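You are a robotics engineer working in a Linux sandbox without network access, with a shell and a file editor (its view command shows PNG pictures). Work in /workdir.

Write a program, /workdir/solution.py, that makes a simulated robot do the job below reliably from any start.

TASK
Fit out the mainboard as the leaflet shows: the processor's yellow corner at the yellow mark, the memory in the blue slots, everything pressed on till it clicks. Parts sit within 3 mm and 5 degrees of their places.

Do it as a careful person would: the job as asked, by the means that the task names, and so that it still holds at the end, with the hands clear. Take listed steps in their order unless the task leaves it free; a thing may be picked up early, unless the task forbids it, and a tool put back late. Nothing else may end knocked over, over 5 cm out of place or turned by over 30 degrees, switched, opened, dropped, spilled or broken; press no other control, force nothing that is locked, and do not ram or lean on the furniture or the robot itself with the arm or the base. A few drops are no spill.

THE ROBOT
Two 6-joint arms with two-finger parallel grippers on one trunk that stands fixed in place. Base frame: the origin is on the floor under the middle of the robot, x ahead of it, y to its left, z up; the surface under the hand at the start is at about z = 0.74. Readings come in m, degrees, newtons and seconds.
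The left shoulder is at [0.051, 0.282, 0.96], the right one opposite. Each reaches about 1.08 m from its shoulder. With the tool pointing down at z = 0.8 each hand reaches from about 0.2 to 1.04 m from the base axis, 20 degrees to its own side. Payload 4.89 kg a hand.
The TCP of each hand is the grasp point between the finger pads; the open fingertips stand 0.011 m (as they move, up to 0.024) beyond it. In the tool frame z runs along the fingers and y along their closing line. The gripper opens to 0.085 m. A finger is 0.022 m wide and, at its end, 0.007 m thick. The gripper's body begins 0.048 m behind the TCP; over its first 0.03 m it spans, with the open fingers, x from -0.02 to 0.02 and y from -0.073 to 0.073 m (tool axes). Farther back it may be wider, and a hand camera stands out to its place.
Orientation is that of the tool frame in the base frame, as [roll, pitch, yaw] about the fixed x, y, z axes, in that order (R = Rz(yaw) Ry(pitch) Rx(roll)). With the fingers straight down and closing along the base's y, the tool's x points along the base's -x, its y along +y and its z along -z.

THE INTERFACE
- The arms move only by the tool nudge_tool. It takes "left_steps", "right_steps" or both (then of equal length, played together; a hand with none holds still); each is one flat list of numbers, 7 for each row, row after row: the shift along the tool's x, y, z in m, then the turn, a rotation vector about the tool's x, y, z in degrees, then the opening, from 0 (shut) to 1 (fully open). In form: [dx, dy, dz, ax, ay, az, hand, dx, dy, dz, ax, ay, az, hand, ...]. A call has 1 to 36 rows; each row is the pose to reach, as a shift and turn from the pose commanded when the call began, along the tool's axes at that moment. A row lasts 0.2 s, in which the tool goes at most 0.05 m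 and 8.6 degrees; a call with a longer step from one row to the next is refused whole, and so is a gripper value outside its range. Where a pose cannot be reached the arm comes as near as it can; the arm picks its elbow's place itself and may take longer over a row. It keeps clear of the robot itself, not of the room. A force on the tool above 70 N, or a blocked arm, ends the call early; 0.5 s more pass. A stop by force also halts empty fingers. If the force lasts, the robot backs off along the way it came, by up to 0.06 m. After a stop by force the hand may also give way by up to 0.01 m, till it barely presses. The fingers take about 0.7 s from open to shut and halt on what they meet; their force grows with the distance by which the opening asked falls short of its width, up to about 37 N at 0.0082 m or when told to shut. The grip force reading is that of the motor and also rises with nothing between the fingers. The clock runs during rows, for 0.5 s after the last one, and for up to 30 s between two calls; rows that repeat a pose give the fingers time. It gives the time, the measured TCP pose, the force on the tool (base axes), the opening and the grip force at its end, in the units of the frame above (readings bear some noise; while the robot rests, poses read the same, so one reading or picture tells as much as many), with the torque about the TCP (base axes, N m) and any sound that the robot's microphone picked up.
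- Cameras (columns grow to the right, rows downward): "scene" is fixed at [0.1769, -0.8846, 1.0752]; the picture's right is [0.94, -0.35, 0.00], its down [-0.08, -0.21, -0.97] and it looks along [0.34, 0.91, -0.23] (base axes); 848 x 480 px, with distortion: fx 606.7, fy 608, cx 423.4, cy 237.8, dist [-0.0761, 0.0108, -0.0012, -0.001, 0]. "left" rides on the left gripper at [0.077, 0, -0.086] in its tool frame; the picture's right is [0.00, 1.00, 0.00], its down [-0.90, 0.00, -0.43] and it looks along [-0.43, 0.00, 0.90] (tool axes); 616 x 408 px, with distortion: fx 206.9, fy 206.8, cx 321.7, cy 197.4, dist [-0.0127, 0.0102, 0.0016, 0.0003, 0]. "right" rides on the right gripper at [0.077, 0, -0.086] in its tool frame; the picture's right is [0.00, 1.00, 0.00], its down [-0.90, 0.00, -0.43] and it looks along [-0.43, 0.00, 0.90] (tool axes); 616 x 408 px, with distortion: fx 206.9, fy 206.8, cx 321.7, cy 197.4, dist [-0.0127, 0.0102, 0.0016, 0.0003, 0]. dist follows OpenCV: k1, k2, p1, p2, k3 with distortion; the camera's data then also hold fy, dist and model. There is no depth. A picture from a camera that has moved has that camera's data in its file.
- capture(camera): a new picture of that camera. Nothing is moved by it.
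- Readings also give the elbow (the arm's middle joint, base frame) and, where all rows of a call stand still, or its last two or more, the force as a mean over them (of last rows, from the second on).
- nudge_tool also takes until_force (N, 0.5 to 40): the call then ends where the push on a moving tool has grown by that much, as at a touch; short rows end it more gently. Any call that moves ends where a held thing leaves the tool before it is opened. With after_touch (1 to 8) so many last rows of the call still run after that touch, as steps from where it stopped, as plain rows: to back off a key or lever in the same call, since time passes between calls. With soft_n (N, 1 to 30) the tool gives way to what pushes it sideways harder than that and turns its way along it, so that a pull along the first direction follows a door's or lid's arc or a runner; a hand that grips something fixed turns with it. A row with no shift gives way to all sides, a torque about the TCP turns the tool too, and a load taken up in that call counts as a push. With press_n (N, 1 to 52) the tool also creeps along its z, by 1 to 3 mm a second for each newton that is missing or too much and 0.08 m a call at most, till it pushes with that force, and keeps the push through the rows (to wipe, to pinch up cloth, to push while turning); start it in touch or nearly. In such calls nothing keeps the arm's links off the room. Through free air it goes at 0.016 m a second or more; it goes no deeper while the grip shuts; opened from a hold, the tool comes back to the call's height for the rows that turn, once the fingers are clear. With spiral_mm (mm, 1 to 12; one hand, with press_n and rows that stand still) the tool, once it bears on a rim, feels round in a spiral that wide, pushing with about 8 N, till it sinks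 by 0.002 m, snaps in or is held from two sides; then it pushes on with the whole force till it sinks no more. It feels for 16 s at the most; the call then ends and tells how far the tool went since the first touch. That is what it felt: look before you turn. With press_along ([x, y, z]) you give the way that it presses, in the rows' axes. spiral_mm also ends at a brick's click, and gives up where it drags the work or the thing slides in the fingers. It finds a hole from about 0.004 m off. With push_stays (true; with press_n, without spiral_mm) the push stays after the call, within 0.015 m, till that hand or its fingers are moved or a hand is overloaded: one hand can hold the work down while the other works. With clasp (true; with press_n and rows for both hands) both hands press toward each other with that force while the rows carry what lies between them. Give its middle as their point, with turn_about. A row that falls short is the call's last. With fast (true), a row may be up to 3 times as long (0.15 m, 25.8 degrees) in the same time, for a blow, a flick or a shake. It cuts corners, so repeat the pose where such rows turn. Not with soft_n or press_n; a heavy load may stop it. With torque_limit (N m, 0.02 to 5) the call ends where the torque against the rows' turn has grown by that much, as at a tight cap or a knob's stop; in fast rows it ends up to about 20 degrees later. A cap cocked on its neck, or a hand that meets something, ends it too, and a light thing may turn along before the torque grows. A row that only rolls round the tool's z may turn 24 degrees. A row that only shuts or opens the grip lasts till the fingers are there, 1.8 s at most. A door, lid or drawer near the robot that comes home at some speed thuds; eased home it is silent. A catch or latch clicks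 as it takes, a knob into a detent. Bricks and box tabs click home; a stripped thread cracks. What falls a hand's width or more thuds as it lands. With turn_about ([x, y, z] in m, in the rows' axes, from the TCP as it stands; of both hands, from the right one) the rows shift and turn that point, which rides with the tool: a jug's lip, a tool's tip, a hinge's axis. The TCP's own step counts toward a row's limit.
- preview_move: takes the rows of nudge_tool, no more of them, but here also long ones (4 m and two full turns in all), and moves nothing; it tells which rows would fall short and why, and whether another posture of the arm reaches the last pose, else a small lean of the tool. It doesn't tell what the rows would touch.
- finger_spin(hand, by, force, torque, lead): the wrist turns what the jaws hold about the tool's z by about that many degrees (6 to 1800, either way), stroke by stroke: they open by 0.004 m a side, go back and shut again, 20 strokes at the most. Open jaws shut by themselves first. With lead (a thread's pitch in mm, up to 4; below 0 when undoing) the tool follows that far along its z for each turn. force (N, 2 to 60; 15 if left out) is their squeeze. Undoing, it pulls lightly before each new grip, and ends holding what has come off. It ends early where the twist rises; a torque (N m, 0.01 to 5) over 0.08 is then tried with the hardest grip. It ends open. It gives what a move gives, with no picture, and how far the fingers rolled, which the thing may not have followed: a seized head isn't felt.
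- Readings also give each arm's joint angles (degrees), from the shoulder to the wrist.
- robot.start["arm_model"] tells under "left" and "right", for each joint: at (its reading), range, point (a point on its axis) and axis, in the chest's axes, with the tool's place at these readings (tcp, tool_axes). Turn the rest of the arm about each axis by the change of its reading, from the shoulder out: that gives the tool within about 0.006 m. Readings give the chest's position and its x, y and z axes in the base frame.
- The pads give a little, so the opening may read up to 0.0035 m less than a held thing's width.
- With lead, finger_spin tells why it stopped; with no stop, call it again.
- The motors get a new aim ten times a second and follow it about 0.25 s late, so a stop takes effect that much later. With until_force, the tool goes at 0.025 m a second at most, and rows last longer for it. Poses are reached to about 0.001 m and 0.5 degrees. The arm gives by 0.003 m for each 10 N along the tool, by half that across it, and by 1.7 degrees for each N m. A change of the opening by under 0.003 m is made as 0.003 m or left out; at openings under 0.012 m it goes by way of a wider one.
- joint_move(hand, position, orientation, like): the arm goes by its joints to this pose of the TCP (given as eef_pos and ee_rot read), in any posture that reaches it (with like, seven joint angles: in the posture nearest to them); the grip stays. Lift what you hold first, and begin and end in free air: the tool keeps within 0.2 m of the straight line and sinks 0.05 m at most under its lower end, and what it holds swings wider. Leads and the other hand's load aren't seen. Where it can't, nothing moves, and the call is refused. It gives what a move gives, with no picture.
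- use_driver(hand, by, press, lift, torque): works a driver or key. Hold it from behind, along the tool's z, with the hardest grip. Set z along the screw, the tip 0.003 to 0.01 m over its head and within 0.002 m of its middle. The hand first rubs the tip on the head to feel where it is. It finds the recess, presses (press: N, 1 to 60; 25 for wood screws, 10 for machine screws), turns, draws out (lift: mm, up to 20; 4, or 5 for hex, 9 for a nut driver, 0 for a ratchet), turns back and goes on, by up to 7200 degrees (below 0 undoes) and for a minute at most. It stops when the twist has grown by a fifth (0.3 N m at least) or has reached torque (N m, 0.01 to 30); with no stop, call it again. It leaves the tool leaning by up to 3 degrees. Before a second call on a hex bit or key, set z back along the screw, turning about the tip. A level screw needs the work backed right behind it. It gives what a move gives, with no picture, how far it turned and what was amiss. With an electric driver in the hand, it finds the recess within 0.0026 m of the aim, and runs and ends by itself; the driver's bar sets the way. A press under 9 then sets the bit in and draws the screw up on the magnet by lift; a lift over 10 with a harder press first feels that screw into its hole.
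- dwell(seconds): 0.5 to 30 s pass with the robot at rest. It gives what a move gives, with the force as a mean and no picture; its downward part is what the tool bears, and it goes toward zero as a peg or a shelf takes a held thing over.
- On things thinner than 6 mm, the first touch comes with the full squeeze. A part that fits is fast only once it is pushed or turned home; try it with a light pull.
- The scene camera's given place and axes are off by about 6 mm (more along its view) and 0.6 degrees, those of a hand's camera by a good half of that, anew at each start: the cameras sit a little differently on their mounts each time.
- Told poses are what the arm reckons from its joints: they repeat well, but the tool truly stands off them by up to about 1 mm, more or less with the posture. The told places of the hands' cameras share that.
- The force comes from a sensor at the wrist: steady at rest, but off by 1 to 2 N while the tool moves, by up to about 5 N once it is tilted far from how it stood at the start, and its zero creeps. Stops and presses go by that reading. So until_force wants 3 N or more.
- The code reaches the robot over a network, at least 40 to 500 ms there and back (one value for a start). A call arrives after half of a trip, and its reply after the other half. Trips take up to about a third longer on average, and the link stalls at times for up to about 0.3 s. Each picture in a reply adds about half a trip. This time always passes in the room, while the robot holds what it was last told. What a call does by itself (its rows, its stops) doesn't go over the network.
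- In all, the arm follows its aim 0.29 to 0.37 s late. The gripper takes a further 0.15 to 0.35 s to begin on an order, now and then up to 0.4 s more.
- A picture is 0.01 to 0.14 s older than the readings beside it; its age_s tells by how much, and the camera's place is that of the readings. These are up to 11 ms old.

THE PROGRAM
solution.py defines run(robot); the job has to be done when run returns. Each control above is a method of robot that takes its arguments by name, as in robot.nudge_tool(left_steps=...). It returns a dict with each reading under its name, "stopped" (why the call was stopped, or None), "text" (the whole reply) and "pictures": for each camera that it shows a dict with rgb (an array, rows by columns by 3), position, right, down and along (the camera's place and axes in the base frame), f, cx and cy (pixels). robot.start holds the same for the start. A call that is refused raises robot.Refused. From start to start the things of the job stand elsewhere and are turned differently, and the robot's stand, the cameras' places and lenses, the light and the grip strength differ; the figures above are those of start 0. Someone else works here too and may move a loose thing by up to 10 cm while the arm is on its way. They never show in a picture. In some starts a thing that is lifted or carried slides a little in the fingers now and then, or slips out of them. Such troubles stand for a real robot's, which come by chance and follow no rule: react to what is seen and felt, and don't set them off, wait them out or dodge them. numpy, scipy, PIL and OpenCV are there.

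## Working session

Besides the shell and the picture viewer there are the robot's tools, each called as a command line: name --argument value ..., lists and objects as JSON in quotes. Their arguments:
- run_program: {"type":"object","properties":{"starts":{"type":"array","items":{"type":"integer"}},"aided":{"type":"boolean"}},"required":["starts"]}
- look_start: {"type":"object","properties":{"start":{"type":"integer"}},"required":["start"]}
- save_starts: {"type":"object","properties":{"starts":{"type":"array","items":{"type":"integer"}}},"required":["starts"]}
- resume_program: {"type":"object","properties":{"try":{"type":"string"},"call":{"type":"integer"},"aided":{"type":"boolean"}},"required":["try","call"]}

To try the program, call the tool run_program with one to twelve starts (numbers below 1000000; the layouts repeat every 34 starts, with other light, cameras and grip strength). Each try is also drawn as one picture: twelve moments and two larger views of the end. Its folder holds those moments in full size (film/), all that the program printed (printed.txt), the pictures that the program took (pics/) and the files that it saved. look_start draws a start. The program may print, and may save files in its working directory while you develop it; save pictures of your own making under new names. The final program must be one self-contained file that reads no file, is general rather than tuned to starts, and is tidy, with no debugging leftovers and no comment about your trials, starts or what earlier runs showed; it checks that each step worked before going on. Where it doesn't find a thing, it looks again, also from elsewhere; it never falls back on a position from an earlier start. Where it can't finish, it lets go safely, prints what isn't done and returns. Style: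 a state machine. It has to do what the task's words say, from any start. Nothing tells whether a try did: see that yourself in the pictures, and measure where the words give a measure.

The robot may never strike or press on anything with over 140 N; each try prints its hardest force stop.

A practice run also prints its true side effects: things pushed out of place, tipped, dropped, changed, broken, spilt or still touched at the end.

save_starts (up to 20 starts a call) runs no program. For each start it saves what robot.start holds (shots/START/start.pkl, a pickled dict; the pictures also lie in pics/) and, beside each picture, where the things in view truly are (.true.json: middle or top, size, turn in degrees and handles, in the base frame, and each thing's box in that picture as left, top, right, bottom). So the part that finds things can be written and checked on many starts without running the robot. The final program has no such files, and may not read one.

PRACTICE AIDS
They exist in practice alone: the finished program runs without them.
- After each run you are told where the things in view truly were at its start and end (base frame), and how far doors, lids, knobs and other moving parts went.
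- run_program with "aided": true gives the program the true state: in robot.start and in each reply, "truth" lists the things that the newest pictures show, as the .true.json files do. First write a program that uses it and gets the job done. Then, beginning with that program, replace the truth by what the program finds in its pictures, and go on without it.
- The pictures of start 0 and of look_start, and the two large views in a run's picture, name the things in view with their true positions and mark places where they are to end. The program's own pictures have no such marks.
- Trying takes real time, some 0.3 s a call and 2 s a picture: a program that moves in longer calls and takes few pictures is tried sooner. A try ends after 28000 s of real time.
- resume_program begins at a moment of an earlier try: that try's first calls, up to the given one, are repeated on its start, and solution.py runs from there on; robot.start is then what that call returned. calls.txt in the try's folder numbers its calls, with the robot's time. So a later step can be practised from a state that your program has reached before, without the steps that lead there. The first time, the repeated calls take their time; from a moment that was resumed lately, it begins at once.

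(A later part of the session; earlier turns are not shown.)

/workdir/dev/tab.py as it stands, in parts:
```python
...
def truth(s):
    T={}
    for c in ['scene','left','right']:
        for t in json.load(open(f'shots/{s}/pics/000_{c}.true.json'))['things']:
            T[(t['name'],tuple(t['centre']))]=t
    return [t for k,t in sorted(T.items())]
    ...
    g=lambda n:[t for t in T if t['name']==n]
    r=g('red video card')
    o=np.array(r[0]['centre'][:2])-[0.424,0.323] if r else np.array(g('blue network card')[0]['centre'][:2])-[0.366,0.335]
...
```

View /tmp/a.png

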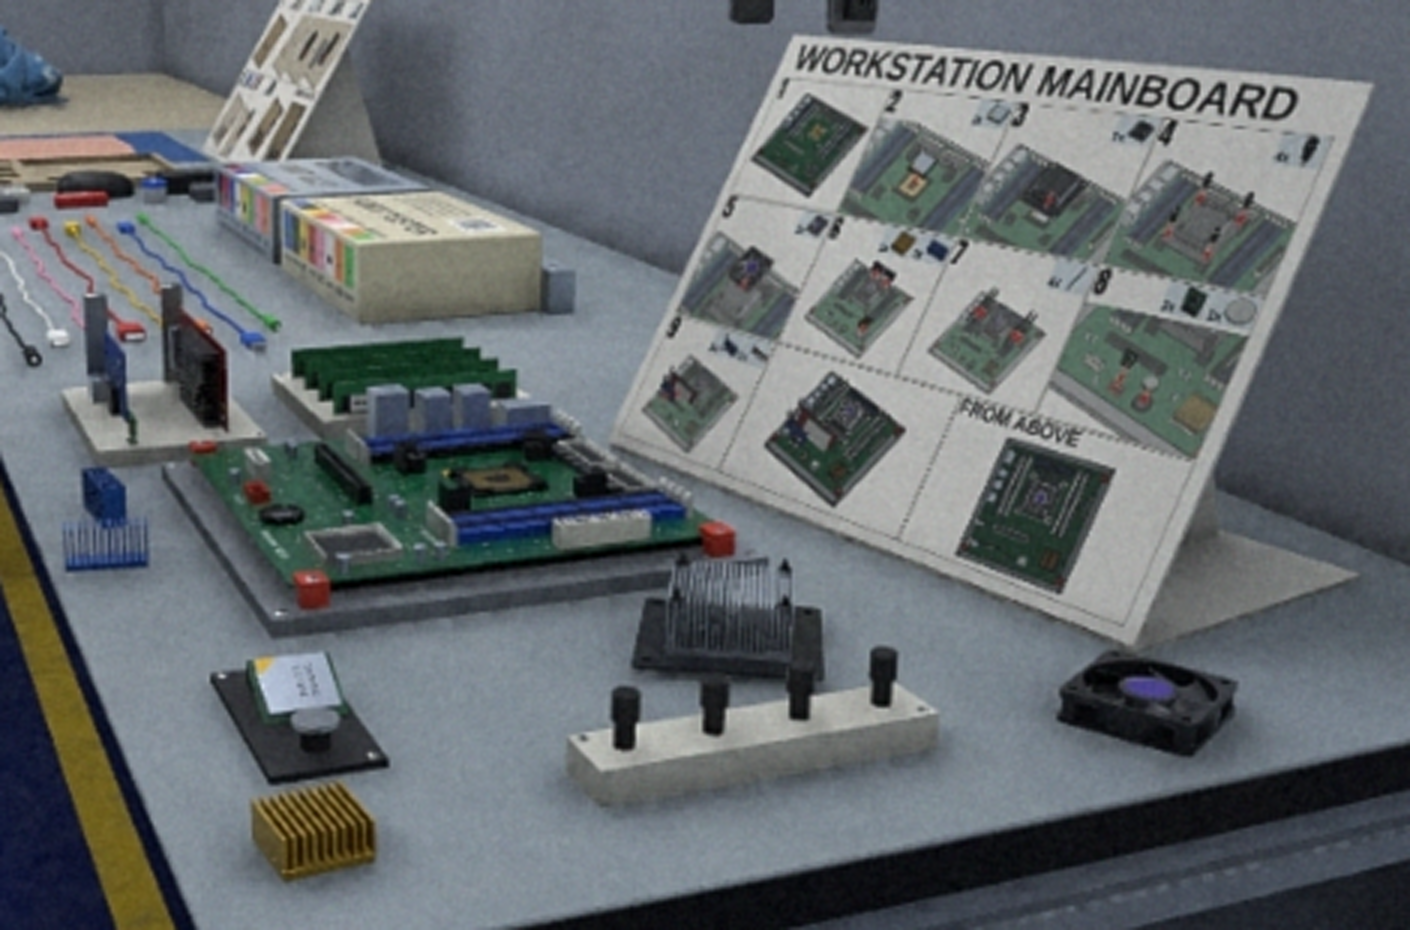

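View /tmp/b.png

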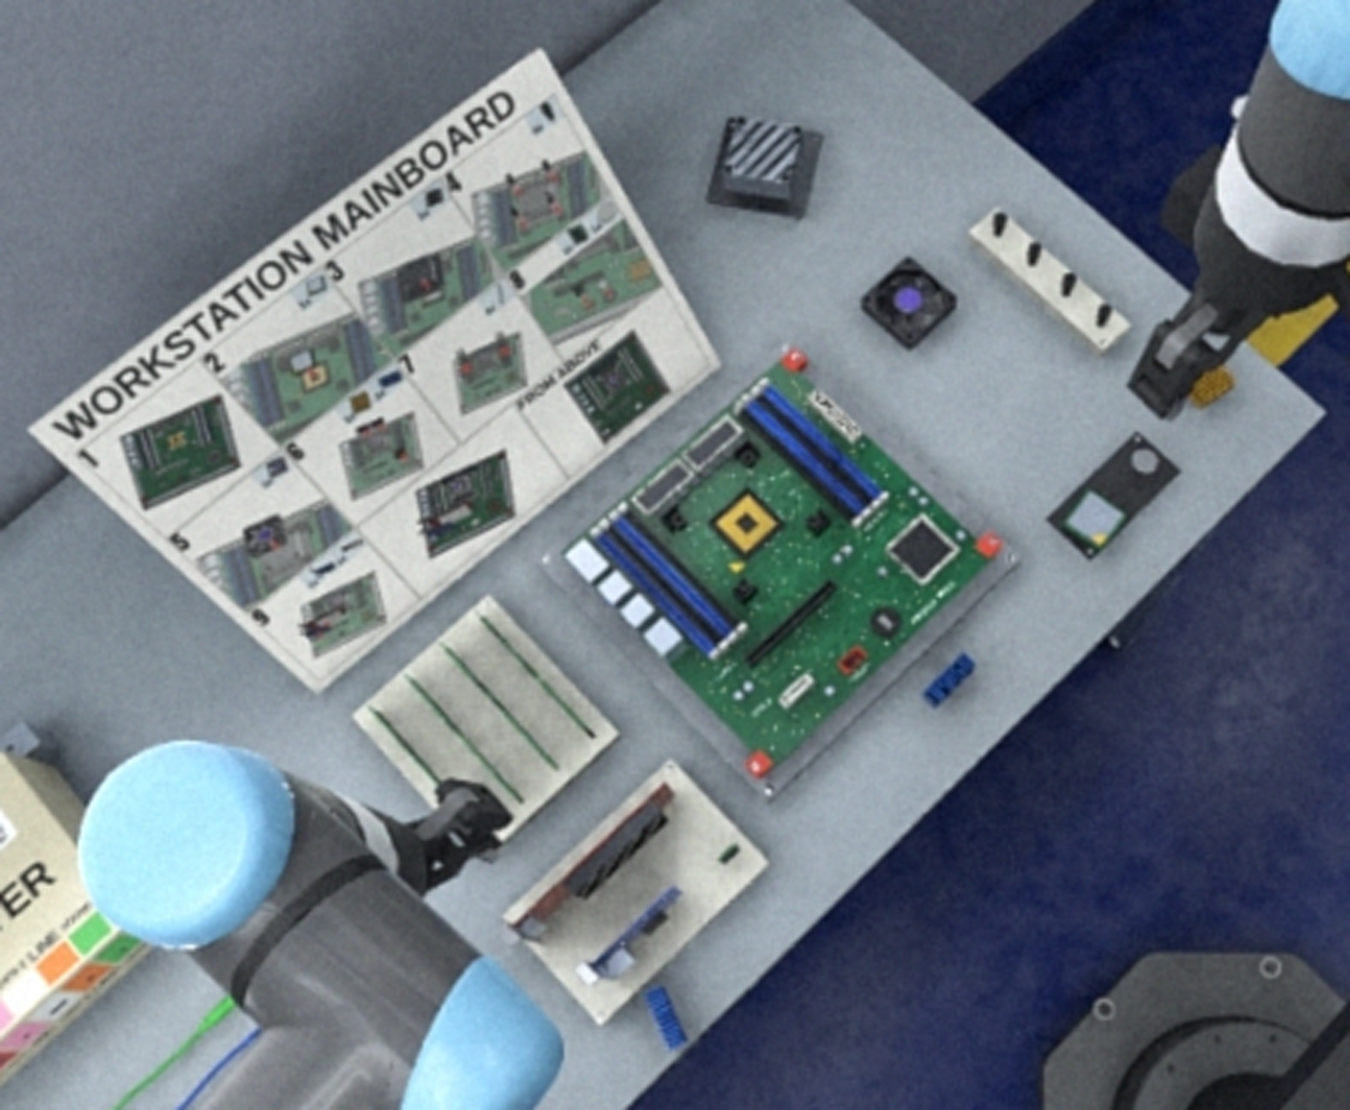

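```bash
cd /workdir; cat > dev/geo.py <<'E'
import numpy as np, cv2, json, pickle
def loadpic(png):
    p=json.load(open(png.replace('.png','.json')))
    for k in ['position','right','down','along','dist']: p[k]=np.array(p[k],float)
    p['rgb']=cv2.imread(png)[:,:,::-1].copy()
    return p
def KK(p): return np.array([[p['f'],0,p['cx']],[0,p.get('fy',p['f']),p['cy']],[0,0,1.]])
def RR(p): return np.array([p['right'],p['down'],p['along']])
def ray(p,uv):
    n=cv2.undistortPoints(np.array(uv,float).reshape(-1,1,2),KK(p),p['dist']).reshape(-1,2)
    return np.c_[n,np.ones(len(n))]@RR(p)
def onz(p,uv,z):
    d=ray(p,uv); t=(z-p['position'][2])/d[:,2]
    return p['position']+d*t[:,None]
def proj(p,X):
    X=np.asarray(X,float); c=(X-p['position'])@RR(p).T
    x=c[...,0]/c[...,2];y=c[...,1]/c[...,2];k1,k2,p1,p2,k3=p['dist'];r=x*x+y*y
    g=1+k1*r+k2*r*r+k3*r**3
    return np.stack([p['f']*(x*g+2*p1*x*y+p2*(r+2*x*x))+p['cx'],p['fy']*(y*g+p1*(r+2*y*y)+2*p2*x*y)+p['cy']],-1)
def tri(ps,uvs):
    A=np.zeros((3,3));b=np.zeros(3)
    for p,uv in zip(ps,uvs):
        d=ray(p,uv)[0];d/=np.linalg.norm(d);M=np.eye(3)-np.outer(d,d);A+=M;b+=M@p['position']
    return np.linalg.solve(A,b)
def ortho(p,x0,x1,y0,y1,z,res):
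    # up = +x, left = +y
    xs=np.arange(x1,x0,-res);ys=np.arange(y1,y0,-res)
    X,Y=np.meshgrid(xs,ys,indexing='ij')
    uv=proj(p,np.stack([X,Y,np.full_like(X,z)],-1)).astype(np.float32)
    return cv2.remap(p['rgb'],uv[...,0],uv[...,1],cv2.INTER_CUBIC)
def save(f,im): cv2.imwrite(f,im[:,:,::-1] if im.ndim==3 else im)
E
cd dev; python3 - <<'E'
from geo import *
import os; os.chdir('..')
import sys; sys.path.insert(0,'dev')
from tab import truth
d=pickle.load(open('shots/0/start.pkl','rb'))['pictures']
b=onz(d['scene'],[(473,268),(650,335)],0.74); print(b)
b=onz(d['right'],[(473,175),(267,203)],0.74); print(b)
for bb,uv in zip(b,[(535,132),(727,148)]):
    r=ray(d['scene'],uv)[0]; e=b[1]-b[0]; e/=np.linalg.norm(e)
    t=((bb-d['scene']['position'])@e)/(r@e); P=d['scene']['position']+t*r; print(P,np.linalg.norm(P-bb))
ims=[]
for s in range(1,34):
    d=pickle.load(open(f'shots/{s}/start.pkl','rb'))['pictures']
    r=[t for t in truth(s) if t['name']=='red video card'][0]['centre']; o=np.array(r[:2])-[0.424,0.323]
    im=ortho(d['scene'],0.22+o[0],1.0+o[0],-0.42+o[1],0.58+o[1],0.745,0.002)[:389,:499].copy()
    cv2.putText(im,str(s),(5,25),0,1,(255,255,0),2)
    ims.append(im)
while len(ims)%9: ims.append(ims[0]*0)
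for k in range(len(ims)//9):
    save(f'/tmp/m{k}.png',np.vstack([np.hstack(ims[k*9+3*i:k*9+3*i+3]) for i in range(3)]))
E
```

```text
[[ 0.68066507  0.18425746  0.74      ]
 [ 0.77216581 -0.23228497  0.74      ]]
[[ 0.68480336  0.17381883  0.74      ]
 [ 0.74663646 -0.24048087  0.74      ]]
[0.81748734 0.19362155 1.00772973] 0.29946017246903833
[ 0.8992493  -0.21770382  1.00650085] 0.30794833243167014
```

View /tmp/m0.png

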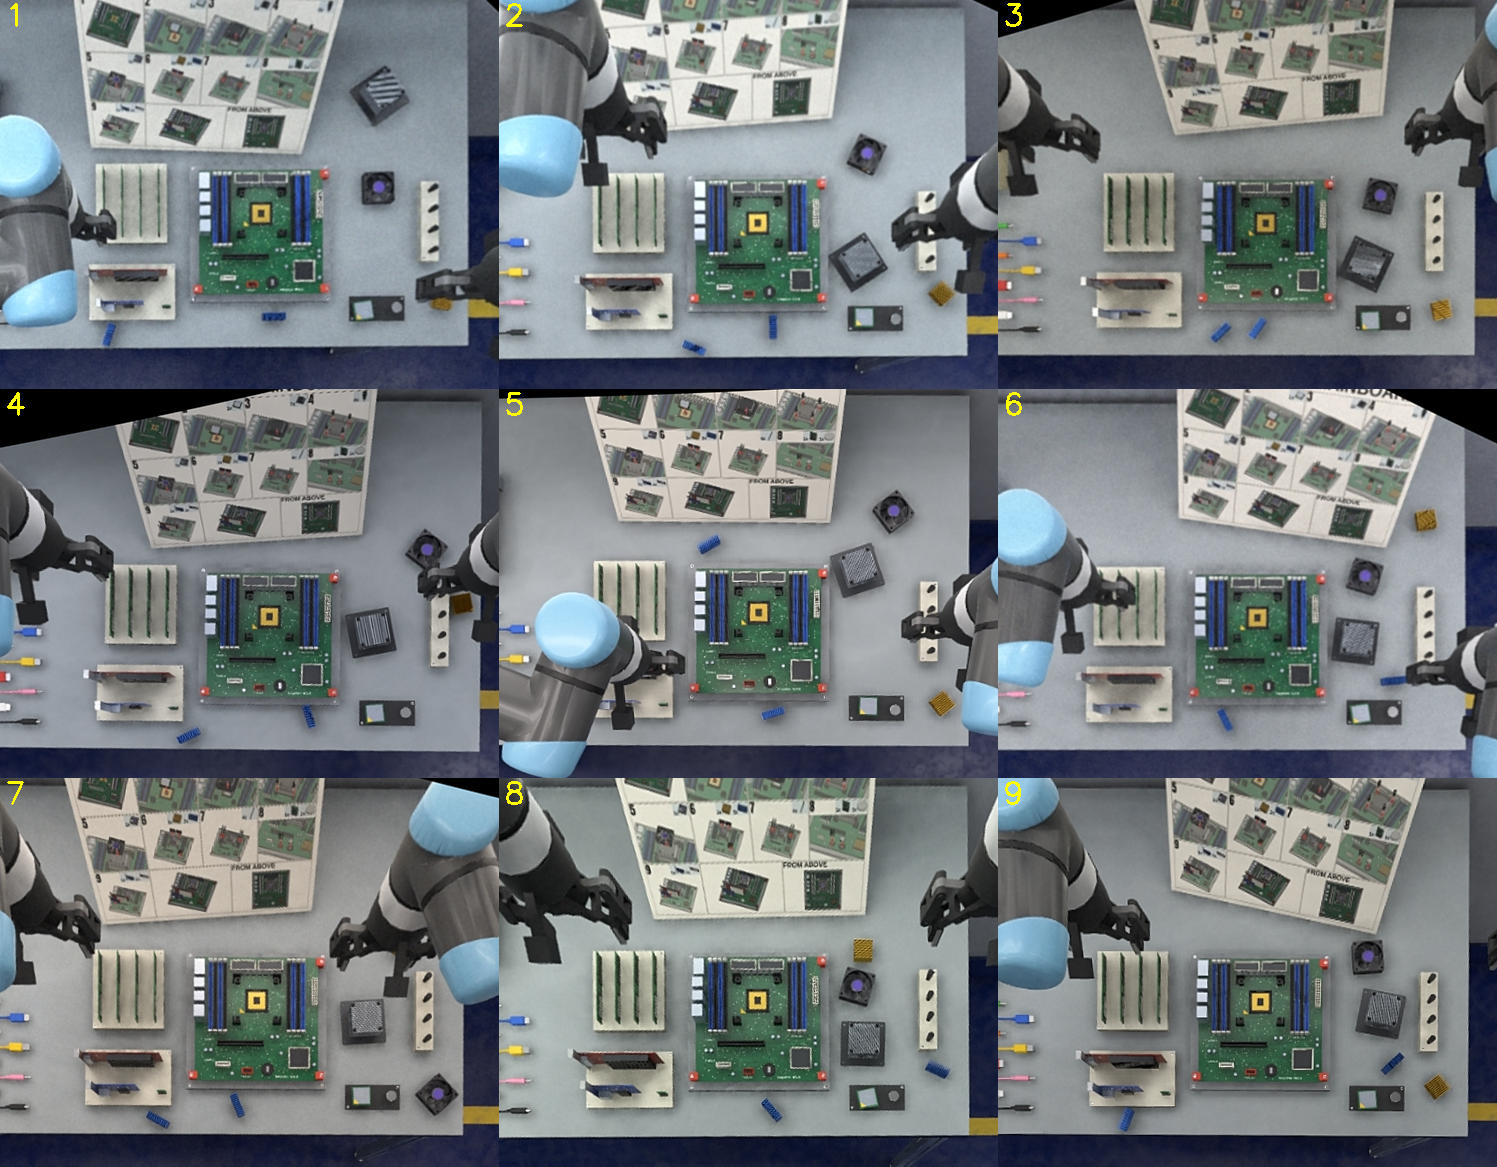

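View /tmp/m1.png

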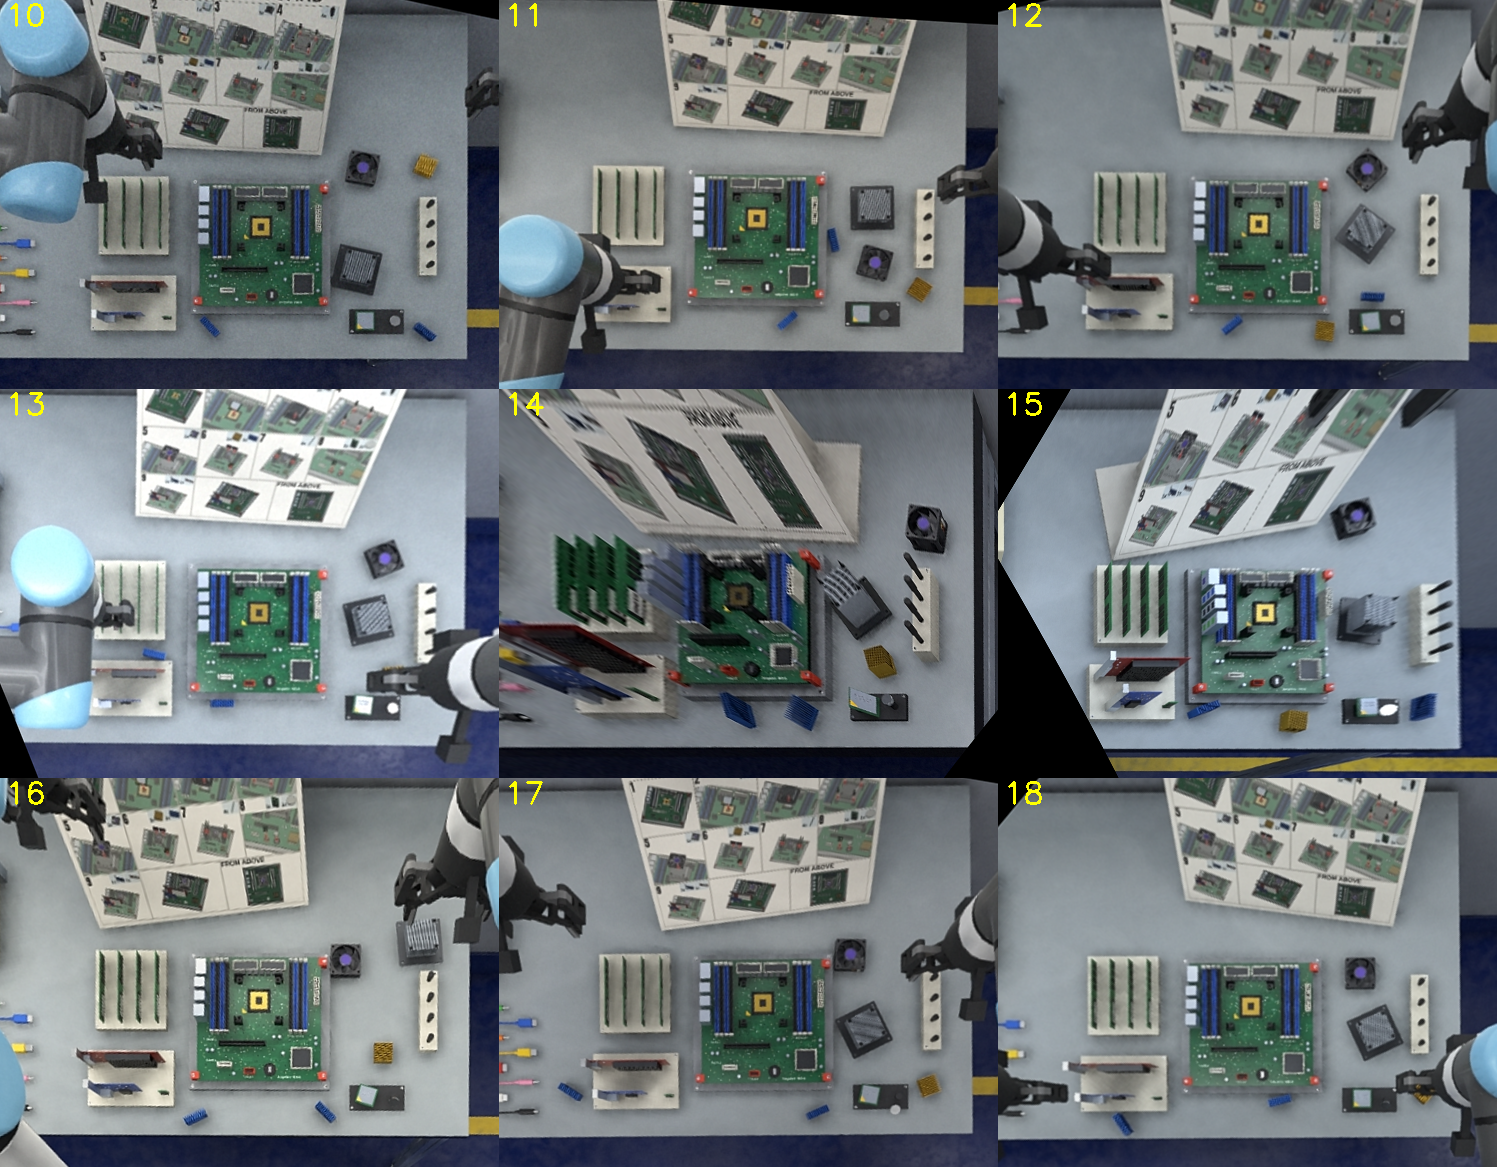

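View /tmp/m2.png

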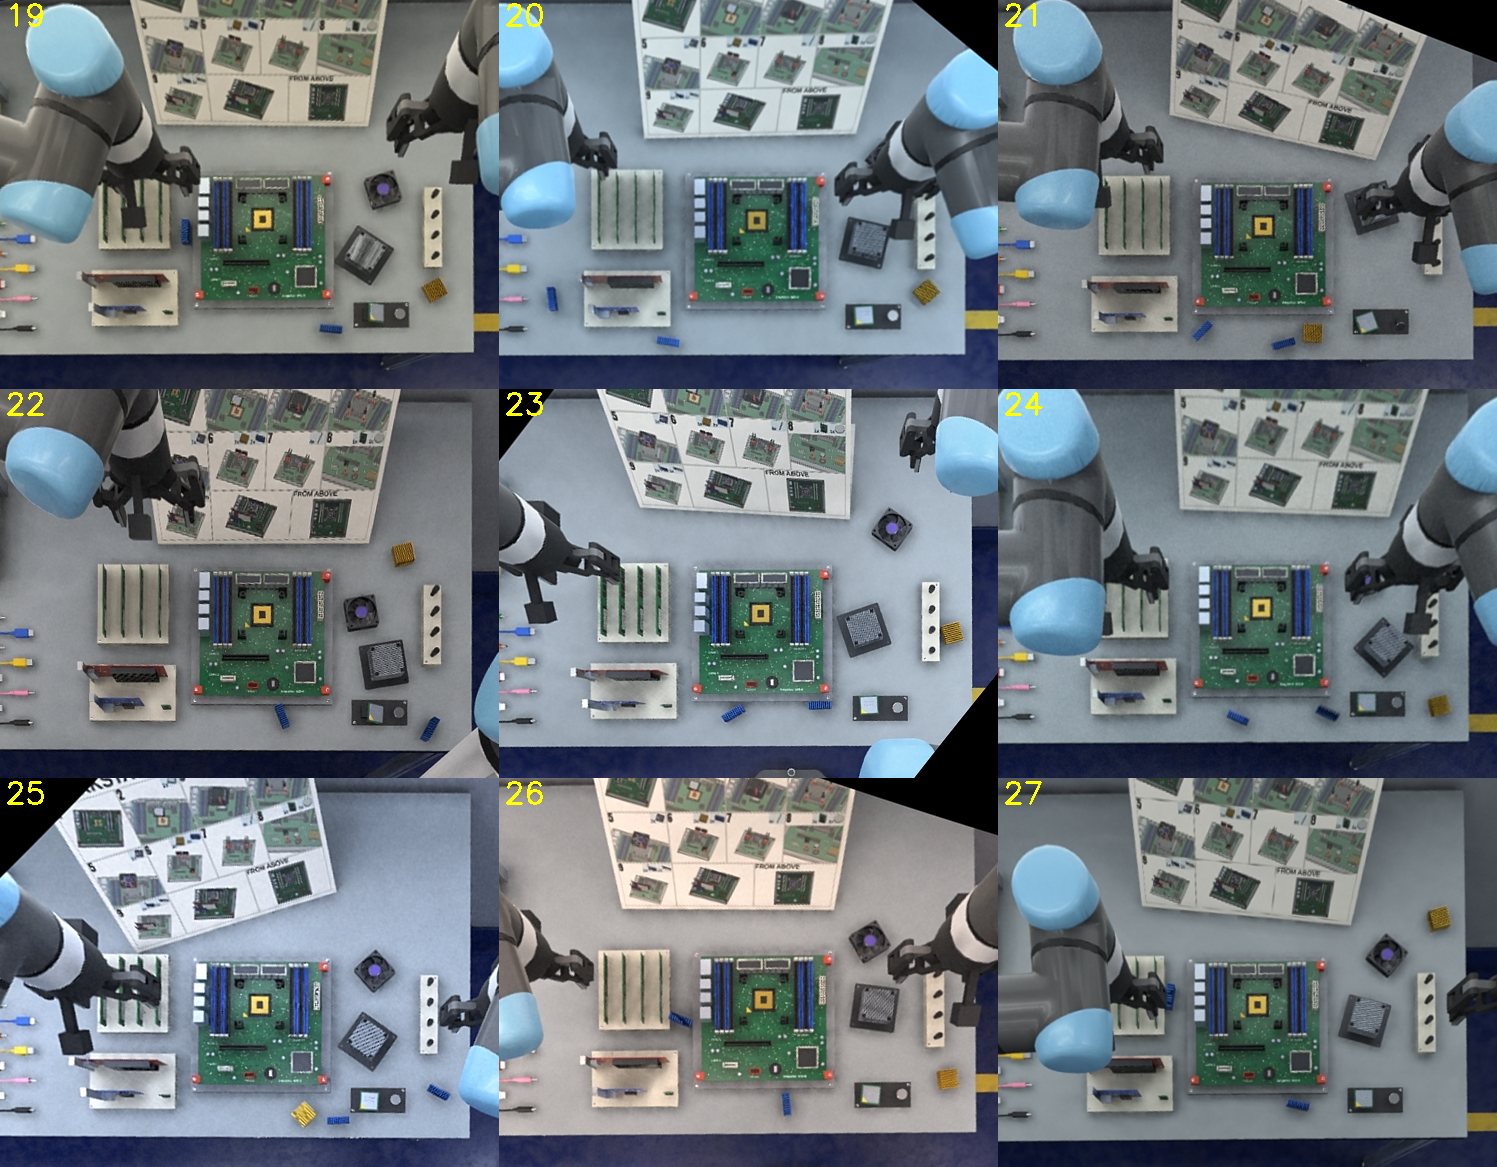

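View /tmp/m3.png

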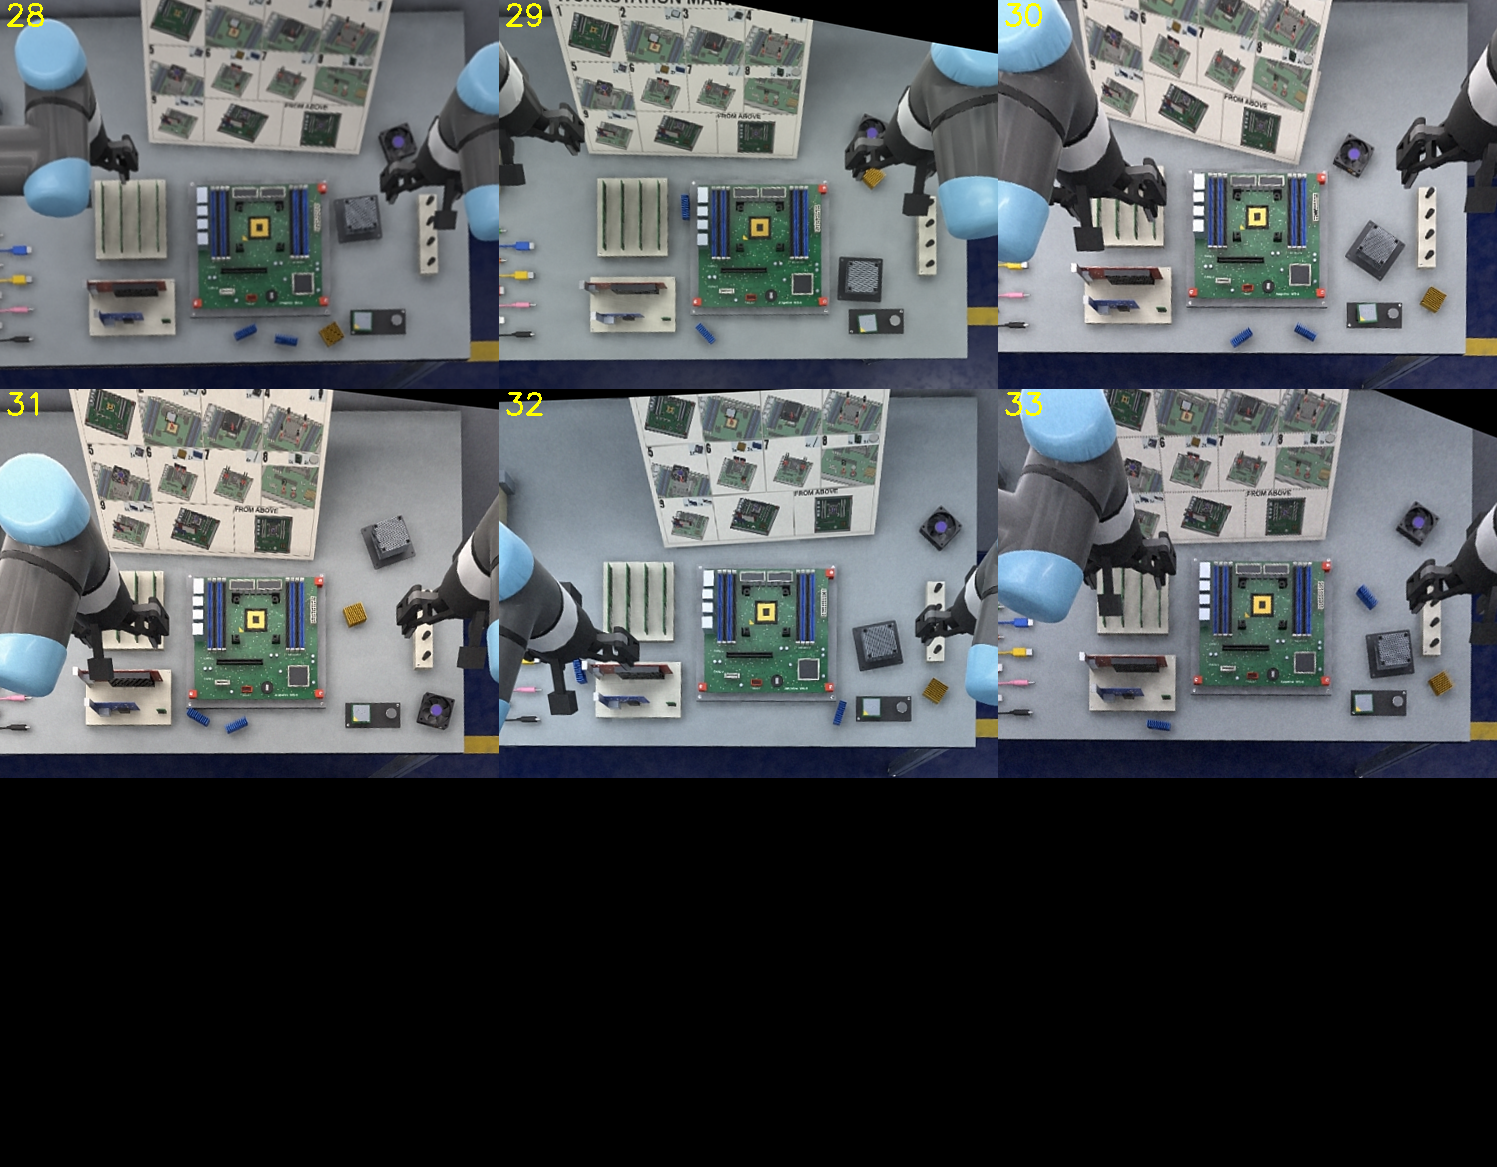

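```bash
cd /workdir; cat > dev/base0.py <<'E'
import numpy as np, cv2, time
from scipy.spatial.transform import Rotation as Rot
DOWN=np.diag([-1.,1,-1])
def Rz(a): return Rot.from_euler('z',a,degrees=True).as_matrix()
def Ry(a): return Rot.from_euler('y',a,degrees=True).as_matrix()
def Rx(a): return Rot.from_euler('x',a,degrees=True).as_matrix()
CAM=np.array([0.077,0,-0.086])
class Arm:
    def __init__(s,robot,name):
        s.robot=robot;s.name=name;s.take(robot.start);s.cp,s.cR=s.p.copy(),s.R.copy();s.g=min(1,s.w/0.085)
    def take(s,r):
        s.r=r;n=s.name
        s.p=np.array(r[n+'_eef_pos']);s.R=Rot.from_euler('xyz',r[n+'_ee_rot'],degrees=True).as_matrix()
        s.f=np.array(r[n+'_contact_force']);s.w=r[n+'_grip_width'];s.m=np.array(r[n+'_moment'])
    def go(s,p,R=None,g=None,step=0.04,hold=1,**kw):
        p=np.array(p,float);R=s.cR if R is None else R
        if g is not None: s.g=g
        d=s.cR.T@(p-s.cp);a=Rot.from_matrix(s.cR.T@R).as_rotvec(degrees=True)
        n=int(max(1,np.ceil(np.linalg.norm(d)/step),np.ceil(np.linalg.norm(a)/8)))
        rows=[]
        for i in list(range(1,n+1))+[n]*hold: rows+=[*(d*i/n),*(a*i/n),s.g]
        r=s.robot.nudge_tool(**{s.name+'_steps':[float(x) for x in rows]},**kw)
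        s.take(r);s.cp,s.cR=p,R
        print(s.name,'t',r['time'],'p',s.p,'err',np.round((s.p-p)*1000,1),np.round(Rot.from_matrix(s.R@R.T).as_rotvec(degrees=True),2),'f',s.f,'w',s.w,r['stopped'],list(r.get('pictures',{})))
        if r['stopped']: s.cp,s.cR=s.p.copy(),s.R.copy()
        return r
    def cam(s,c,R):
        s.go(np.array(c)-R@CAM,R,hold=2)
        return s.robot.capture(camera=s.name)
E
cat dev/base0.py - > solution.py <<'E'
def run(robot):
    import os
    print(os.getcwd())
    A=Arm(robot,'right');B=Arm(robot,'left')
    r=B.go([0.45,0.55,1.1],DOWN)
    print(r['text'])
    b0=np.array([0.685,0.174,0.74]);b1=np.array([0.747,-0.2405,0.74])
    e=(b1-b0)/np.linalg.norm(b1-b0);h=np.array([-e[1],e[0],0]);up=h*np.sin(np.radians(26))+np.array([0,0,np.cos(np.radians(26))])
    n=np.cross(e,up)
    R=Rz(np.degrees(np.arctan2(h[1],h[0])))@Ry(-42)@DOWN
    A.go([0.6,-0.1,1.0],R)
    for v,us in [(0.21,[0.05,0.16,0.26,0.37]),(0.15,[0.37,0.26,0.16,0.05])]:
        for u in us:
            r=A.cam(b0+e*u+up*v+n*0.085,R)
    print(r['text'], r.keys())
    R=Rz(np.degrees(np.arctan2(h[1],h[0])))@Ry(-25)@DOWN
    for u in [0.05,0.18,0.33]:
        A.cam(b0+e*u+up*0.075+n*0.10,R)
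    A.go([0.6,-0.1,1.0],DOWN)
E
python3 - <<'E'
import sys; sys.path.insert(0,'/workdir')
from solution import *
b0=np.array([0.685,0.174,0.74]);b1=np.array([0.747,-0.2405,0.74])
e=(b1-b0)/np.linalg.norm(b1-b0);h=np.array([-e[1],e[0],0]);up=h*np.sin(np.radians(26))+np.array([0,0,np.cos(np.radians(26))])
n=np.cross(e,up);print(n)
for a in [0,25,42,64,80]:
  for yaw in [0,180]:
    R=Rz(np.degrees(np.arctan2(h[1],h[0])))@Ry(-a)@Rz(yaw)@DOWN
    print(a,yaw,'tip rel cam along n',(R@(np.array([-0.011 if yaw==0 else 0.011,0,0.011])-CAM))@n, 'view', np.degrees(np.arccos(-(R@[-0.43,0,0.9])@n)))
E
```

```text
[-0.88890509 -0.13296047  0.43837115]
0 0 tip rel cam along n -0.12161587731286722 view 38.64635468165395
0 180 tip rel cam along n 0.016798405817204532 view 89.5386154662659
25 0 tip rel cam along n -0.1307633526737119 view 14.060641678303286
25 180 tip rel cam along n -0.0338480124520369 view 64.60707419354355
42 0 tip rel cam along n -0.12290221411357864 view 5.409526066907633
42 180 tip rel cam along n -0.06521279872752819 view 47.671166958984145
64 0 tip rel cam along n -0.097 view 25.84193276316711
64 180 tip rel cam along n -0.09699999999999999 view 25.84193276316711
80 0 tip rel cam along n -0.06898629719412101 view 41.702301230103174
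80 180 tip rel cam along n -0.11143444998993884 view 10.371994371035608
```

```bash
cd /workdir; cat dev/base0.py - > solution.py <<'E'
def run(robot):
    import os
    print(os.getcwd())
    A=Arm(robot,'right');B=Arm(robot,'left')
    r=B.go([0.45,0.65,1.1],DOWN)
    print(r['text'])
    b0=np.array([0.685,0.174,0.74]);b1=np.array([0.747,-0.2405,0.74])
    e=(b1-b0)/np.linalg.norm(b1-b0);h=np.array([-e[1],e[0],0]);up=h*np.sin(np.radians(26))+np.array([0,0,np.cos(np.radians(26))])
    n=np.cross(e,up)
    R=Rz(np.degrees(np.arctan2(h[1],h[0])))@Ry(-62)@DOWN
    A.go([0.65,-0.1,1.02],R)
    for v,us in [(0.205,[0.06,0.16,0.26,0.36]),(0.125,[0.36,0.26,0.16,0.06]),(0.05,[0.06,0.18,0.33])]:
        for u in us:
            r=A.cam(b0+e*u+up*v+n*0.122,R)
    print(r['text'], r.keys())
    A.go([0.6,-0.1,1.0],R)
    A.go([0.6,-0.1,1.0],DOWN)
E
```

```text
(no output)
```

run_program --starts '[0]' --aided true

```text
start 0: the program ran to its end; ended at 34 s after 26 calls; force stops 0; side effects: none; picture: runs/004_start0/film.png
truly, at the start (base frame, m): processor middle [0.366, -0.167, 0.754], turned -91.0 degrees; processor heat sink middle [0.583, -0.16, 0.758], turned 150.0 degrees; coin cell middle [0.363, -0.209, 0.756], turned -90.0 degrees; push pin middle [0.473, -0.275, 0.762], turned -90.0 degrees; push pin middle [0.513, -0.275, 0.762], turned -90.0 degrees; push pin middle [0.553, -0.275, 0.762], turned -90.0 degrees; push pin middle [0.593, -0.275, 0.762], turned -90.0 degrees; cooler fan middle [0.716, -0.299, 0.747], turned 120.0 degrees; memory stick middle [0.573, 0.369, 0.76], turned -90.0 degrees; memory stick middle [0.573, 0.333, 0.76], turned -90.0 degrees; memory stick middle [0.573, 0.297, 0.76], turned -90.0 degrees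; memory stick middle [0.573, 0.261, 0.76], turned -90.0 degrees; red video card middle [0.424, 0.323, 0.784], turned -90.0 degrees; blue network card middle [0.366, 0.335, 0.784], turned -90.0 degrees; security module middle [0.368, 0.247, 0.757], turned -90.0 degrees; narrow heat sink middle [0.331, 0.135, 0.752], turned 97.0 degrees
truly, at the end (base frame, m): processor middle [0.366, -0.167, 0.754], turned -91.0 degrees; processor heat sink middle [0.583, -0.16, 0.758], turned 150.0 degrees; coin cell middle [0.363, -0.209, 0.756], turned -90.0 degrees; push pin middle [0.473, -0.275, 0.762], turned -90.0 degrees; push pin middle [0.513, -0.275, 0.762], turned -90.0 degrees; push pin middle [0.553, -0.275, 0.762], turned -90.0 degrees; push pin middle [0.593, -0.275, 0.762], turned -90.0 degrees; cooler fan middle [0.716, -0.299, 0.747], turned 120.0 degrees; memory stick middle [0.573, 0.369, 0.76], turned -90.0 degrees; memory stick middle [0.573, 0.333, 0.76], turned -90.0 degrees; memory stick middle [0.573, 0.297, 0.76], turned -90.0 degrees; memory stick middle [0.573, 0.261, 0.76], turned -90.0 degrees; red video card middle [0.424, 0.323, 0.784], turned -90.0 degrees; blue network card middle [0.366, 0.335, 0.784], turned -90.0 degrees; security module middle [0.368, 0.247, 0.757], turned -90.0 degrees; narrow heat sink middle [0.331, 0.135, 0.752], turned 97.0 degrees
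.0852 None []
time: 3.0
left_eef_pos: [0.4495, 0.65, 1.0995]
left_ee_rot: [-179.9, 0.0, 180.0]
left_contact_force: [-0.1, -1.0, -0.4]
left_moment: [0.14, -0.03, -0.02]
left_grip_width: 0.0852
left_gripper_force: 0.0
left_joint angles: [-47.8, -7.8, 0.0, 103.5, 95.7, 89.9, -47.8]
left_elbow: [0.0261, 0.3729, 1.381]
right_eef_pos: [0.6261, -0.1254, 1.0405]
right_ee_rot: [-180.0, 0.1, 179.9]
right_contact_force: [-0.2, 0.2, 0.0]
right_moment: [-0.02, -0.03, -0.01]
right_grip_width: 0.0852
right_gripper_force: 0.1
right_joint angles: [15.4, 19.2, 0.0, 82.5, 101.7, 90.0, 15.4]
right_elbow: [0.1933, -0.376, 1.361]
left joints allow a turn about the tool's z of: [120.0, -220.0]
chest position: [0.0, -0.0001, 0.96]
chest axes: [[1.0, 0.0001, 0.0], [-0.0001, 1.0, 0.0001], [0.0, -0.0001, 1.0]]
right t 5.6 p [ 0.6498 -0.1002  1.02  ] err [-0.2 -0.2  0. ] [-0.15  0.08  0.03] f [-0.2 -0.9 -1.7] w 0.0852 None []
right t 8.2 p [0.7847 0.1288 1.0052] err [-0.5  0.5 -0.1] [-0.15  0.08  0.03] f [-1.  -1.2 -1.6] w 0.0852 None []
right t 10.3 p [0.7997 0.03   1.0058] err [-0.2  0.6  0.5] [-0.15  0.08  0.03] f [-1.1 -0.4 -1.7] w 0.0852 None []
right t 12.4 p [ 0.8146 -0.0695  1.0053] err [-0.1 -0.  -0. ] [-0.15  0.08  0.03] f [-0.3 -0.4 -1.3] w 0.0852 None []
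right t 14.4 p [ 0.8293 -0.1681  1.0053] err [-0.2  0.3 -0. ] [-0.15  0.08  0.03] f [-0.3 -0.3 -1.5] w 0.0852 None []
right t 16.5 p [ 0.795  -0.1735  0.9337] err [0.1 0.1 0.3] [-0.15  0.08  0.03] f [-0.2 -0.6 -1.3] w 0.0852 None []
right t 18.6 p [ 0.7799 -0.0745  0.9334] err [-0.2  0.2 -0. ] [-0.15  0.08  0.03] f [-0.6 -1.1 -1.8] w 0.0852 None []
right t 20.6 p [0.7649 0.0247 0.9336] err [-0.4  0.5  0.2] [-0.15  0.08  0.03] f [-0.8 -1.2 -1.9] w 0.0852 None []
right t 22.9 p [0.75   0.1232 0.9336] err [-0.5  0.1  0.2] [-0.15  0.08  0.03] f [-0.3 -1.4 -2.1] w 0.0852 None []
right t 24.8 p [0.7174 0.1182 0.8657] err [-0.6 -0.1 -0.3] [-0.15  0.08  0.03] f [-0.6 -0.8 -1.4] w 0.0852 None []
right t 26.9 p [ 7.356e-01 -6.000e-04  8.660e-01] err [-0.1 -0.2 -0. ] [-0.15  0.08  0.03] f [-0.5 -0.1 -1.6] w 0.0852 None []
right t 29.1 p [ 0.7576 -0.1491  0.866 ] err [-0.3 -0.3 -0. ] [-0.14 -0.02  0.03] f [-1.  -0.1 -1.9] w 0.0852 None []
taken dict_keys(['stopped', 'text', 'taken', 'truth', 'pictures'])
right t 31.6 p [ 0.6002 -0.1002  1.0002] err [ 0.2 -0.2  0.2] [-0.15  0.08  0.03] f [-0.4 -1.  -1.9] w 0.0852 None []
right t 34.3 p [ 0.5999 -0.1003  0.9999] err [-0.1 -0.3 -0.1] [-0.1  0.1  0.1] f [-0.3  0.4 -0.2] w 0.0852 None []
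```

```bash
cd /workdir; ls runs/004_start0 runs/004_start0/*/; head -3 runs/004_start0/printed.txt; head -8 runs/004_start0/calls.txt; cd dev; python3 - <<'E'
from geo import *
import glob
fs=sorted(glob.glob('../runs/004_start0/pics/*right.png'))
fs=[f for f in fs if '000_' not in f]
print(len(fs))
b0=np.array([0.685,0.174,0.74]);b1=np.array([0.747,-0.2405,0.74])
e=(b1-b0)/np.linalg.norm(b1-b0);h=np.array([-e[1],e[0],0]);up=h*np.sin(np.radians(26))+np.array([0,0,np.cos(np.radians(26))])
cs=[(u,v) for v,us in [(0.205,[0.06,0.16,0.26,0.36]),(0.125,[0.36,0.26,0.16,0.06]),(0.05,[0.06,0.18,0.33])] for u in us]
ims=[]
for f,(u,v) in zip(fs,cs):
    p=loadpic(f)
    V,U=np.meshgrid(np.linspace(v+0.05,v-0.05,520),np.linspace(u-0.07,u+0.07,728),indexing='ij')
    uv=proj(p,b0+U[...,None]*e+V[...,None]*up).astype(np.float32)
    ims.append(cv2.remap(p['rgb'],uv[...,0],uv[...,1],cv2.INTER_CUBIC))
ims=ims[:4]+ims[4:8][::-1]+ims[8:]+[ims[0]*0]
for k in range(3): save(f'/tmp/m{k}.png',np.vstack([np.hstack(ims[4*k:4*k+2]),np.hstack(ims[4*k+2:4*k+4])]))
E
```

```text
runs/004_start0:
calls.txt
film
film.png
pics
printed.txt
solution.py

runs/004_start0/film/:
00_0s.png
01_6s.png
02_6s.png
03_12s.png
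04_12s.png
05_19s.png
06_19s.png
07_25s.png
08_25s.png
09_32s.png
10_32s.png
11_34s.png

runs/004_start0/pics/:
000_left.json
000_left.png
000_right.json
000_right.png
000_scene.json
000_scene.png
005_right.json
005_right.png
007_right.json
007_right.png
010_right.json
010_right.png
012_right.json
012_right.png
014_right.json
014_right.png
017_right.json
017_right.png
019_right.json
019_right.png
021_right.json
021_right.png
024_right.json
024_right.png
026_right.json
026_right.png
028_right.json
028_right.png
/workdir/runs/004_start0
left t 3.0 p [0.4495 0.65   1.0995] err [-0.5  0.  -0.5] [-0.1  0.  -0. ] f [-0.1 -1.  -0.4] w 0.0852 None []
time: 3.0
1 3.0 s nudge_tool
2 5.6 s nudge_tool
3 8.2 s nudge_tool
4 8.4 s capture
5 10.3 s nudge_tool
6 10.4 s capture
7 12.4 s nudge_tool
8 12.5 s capture
11
```

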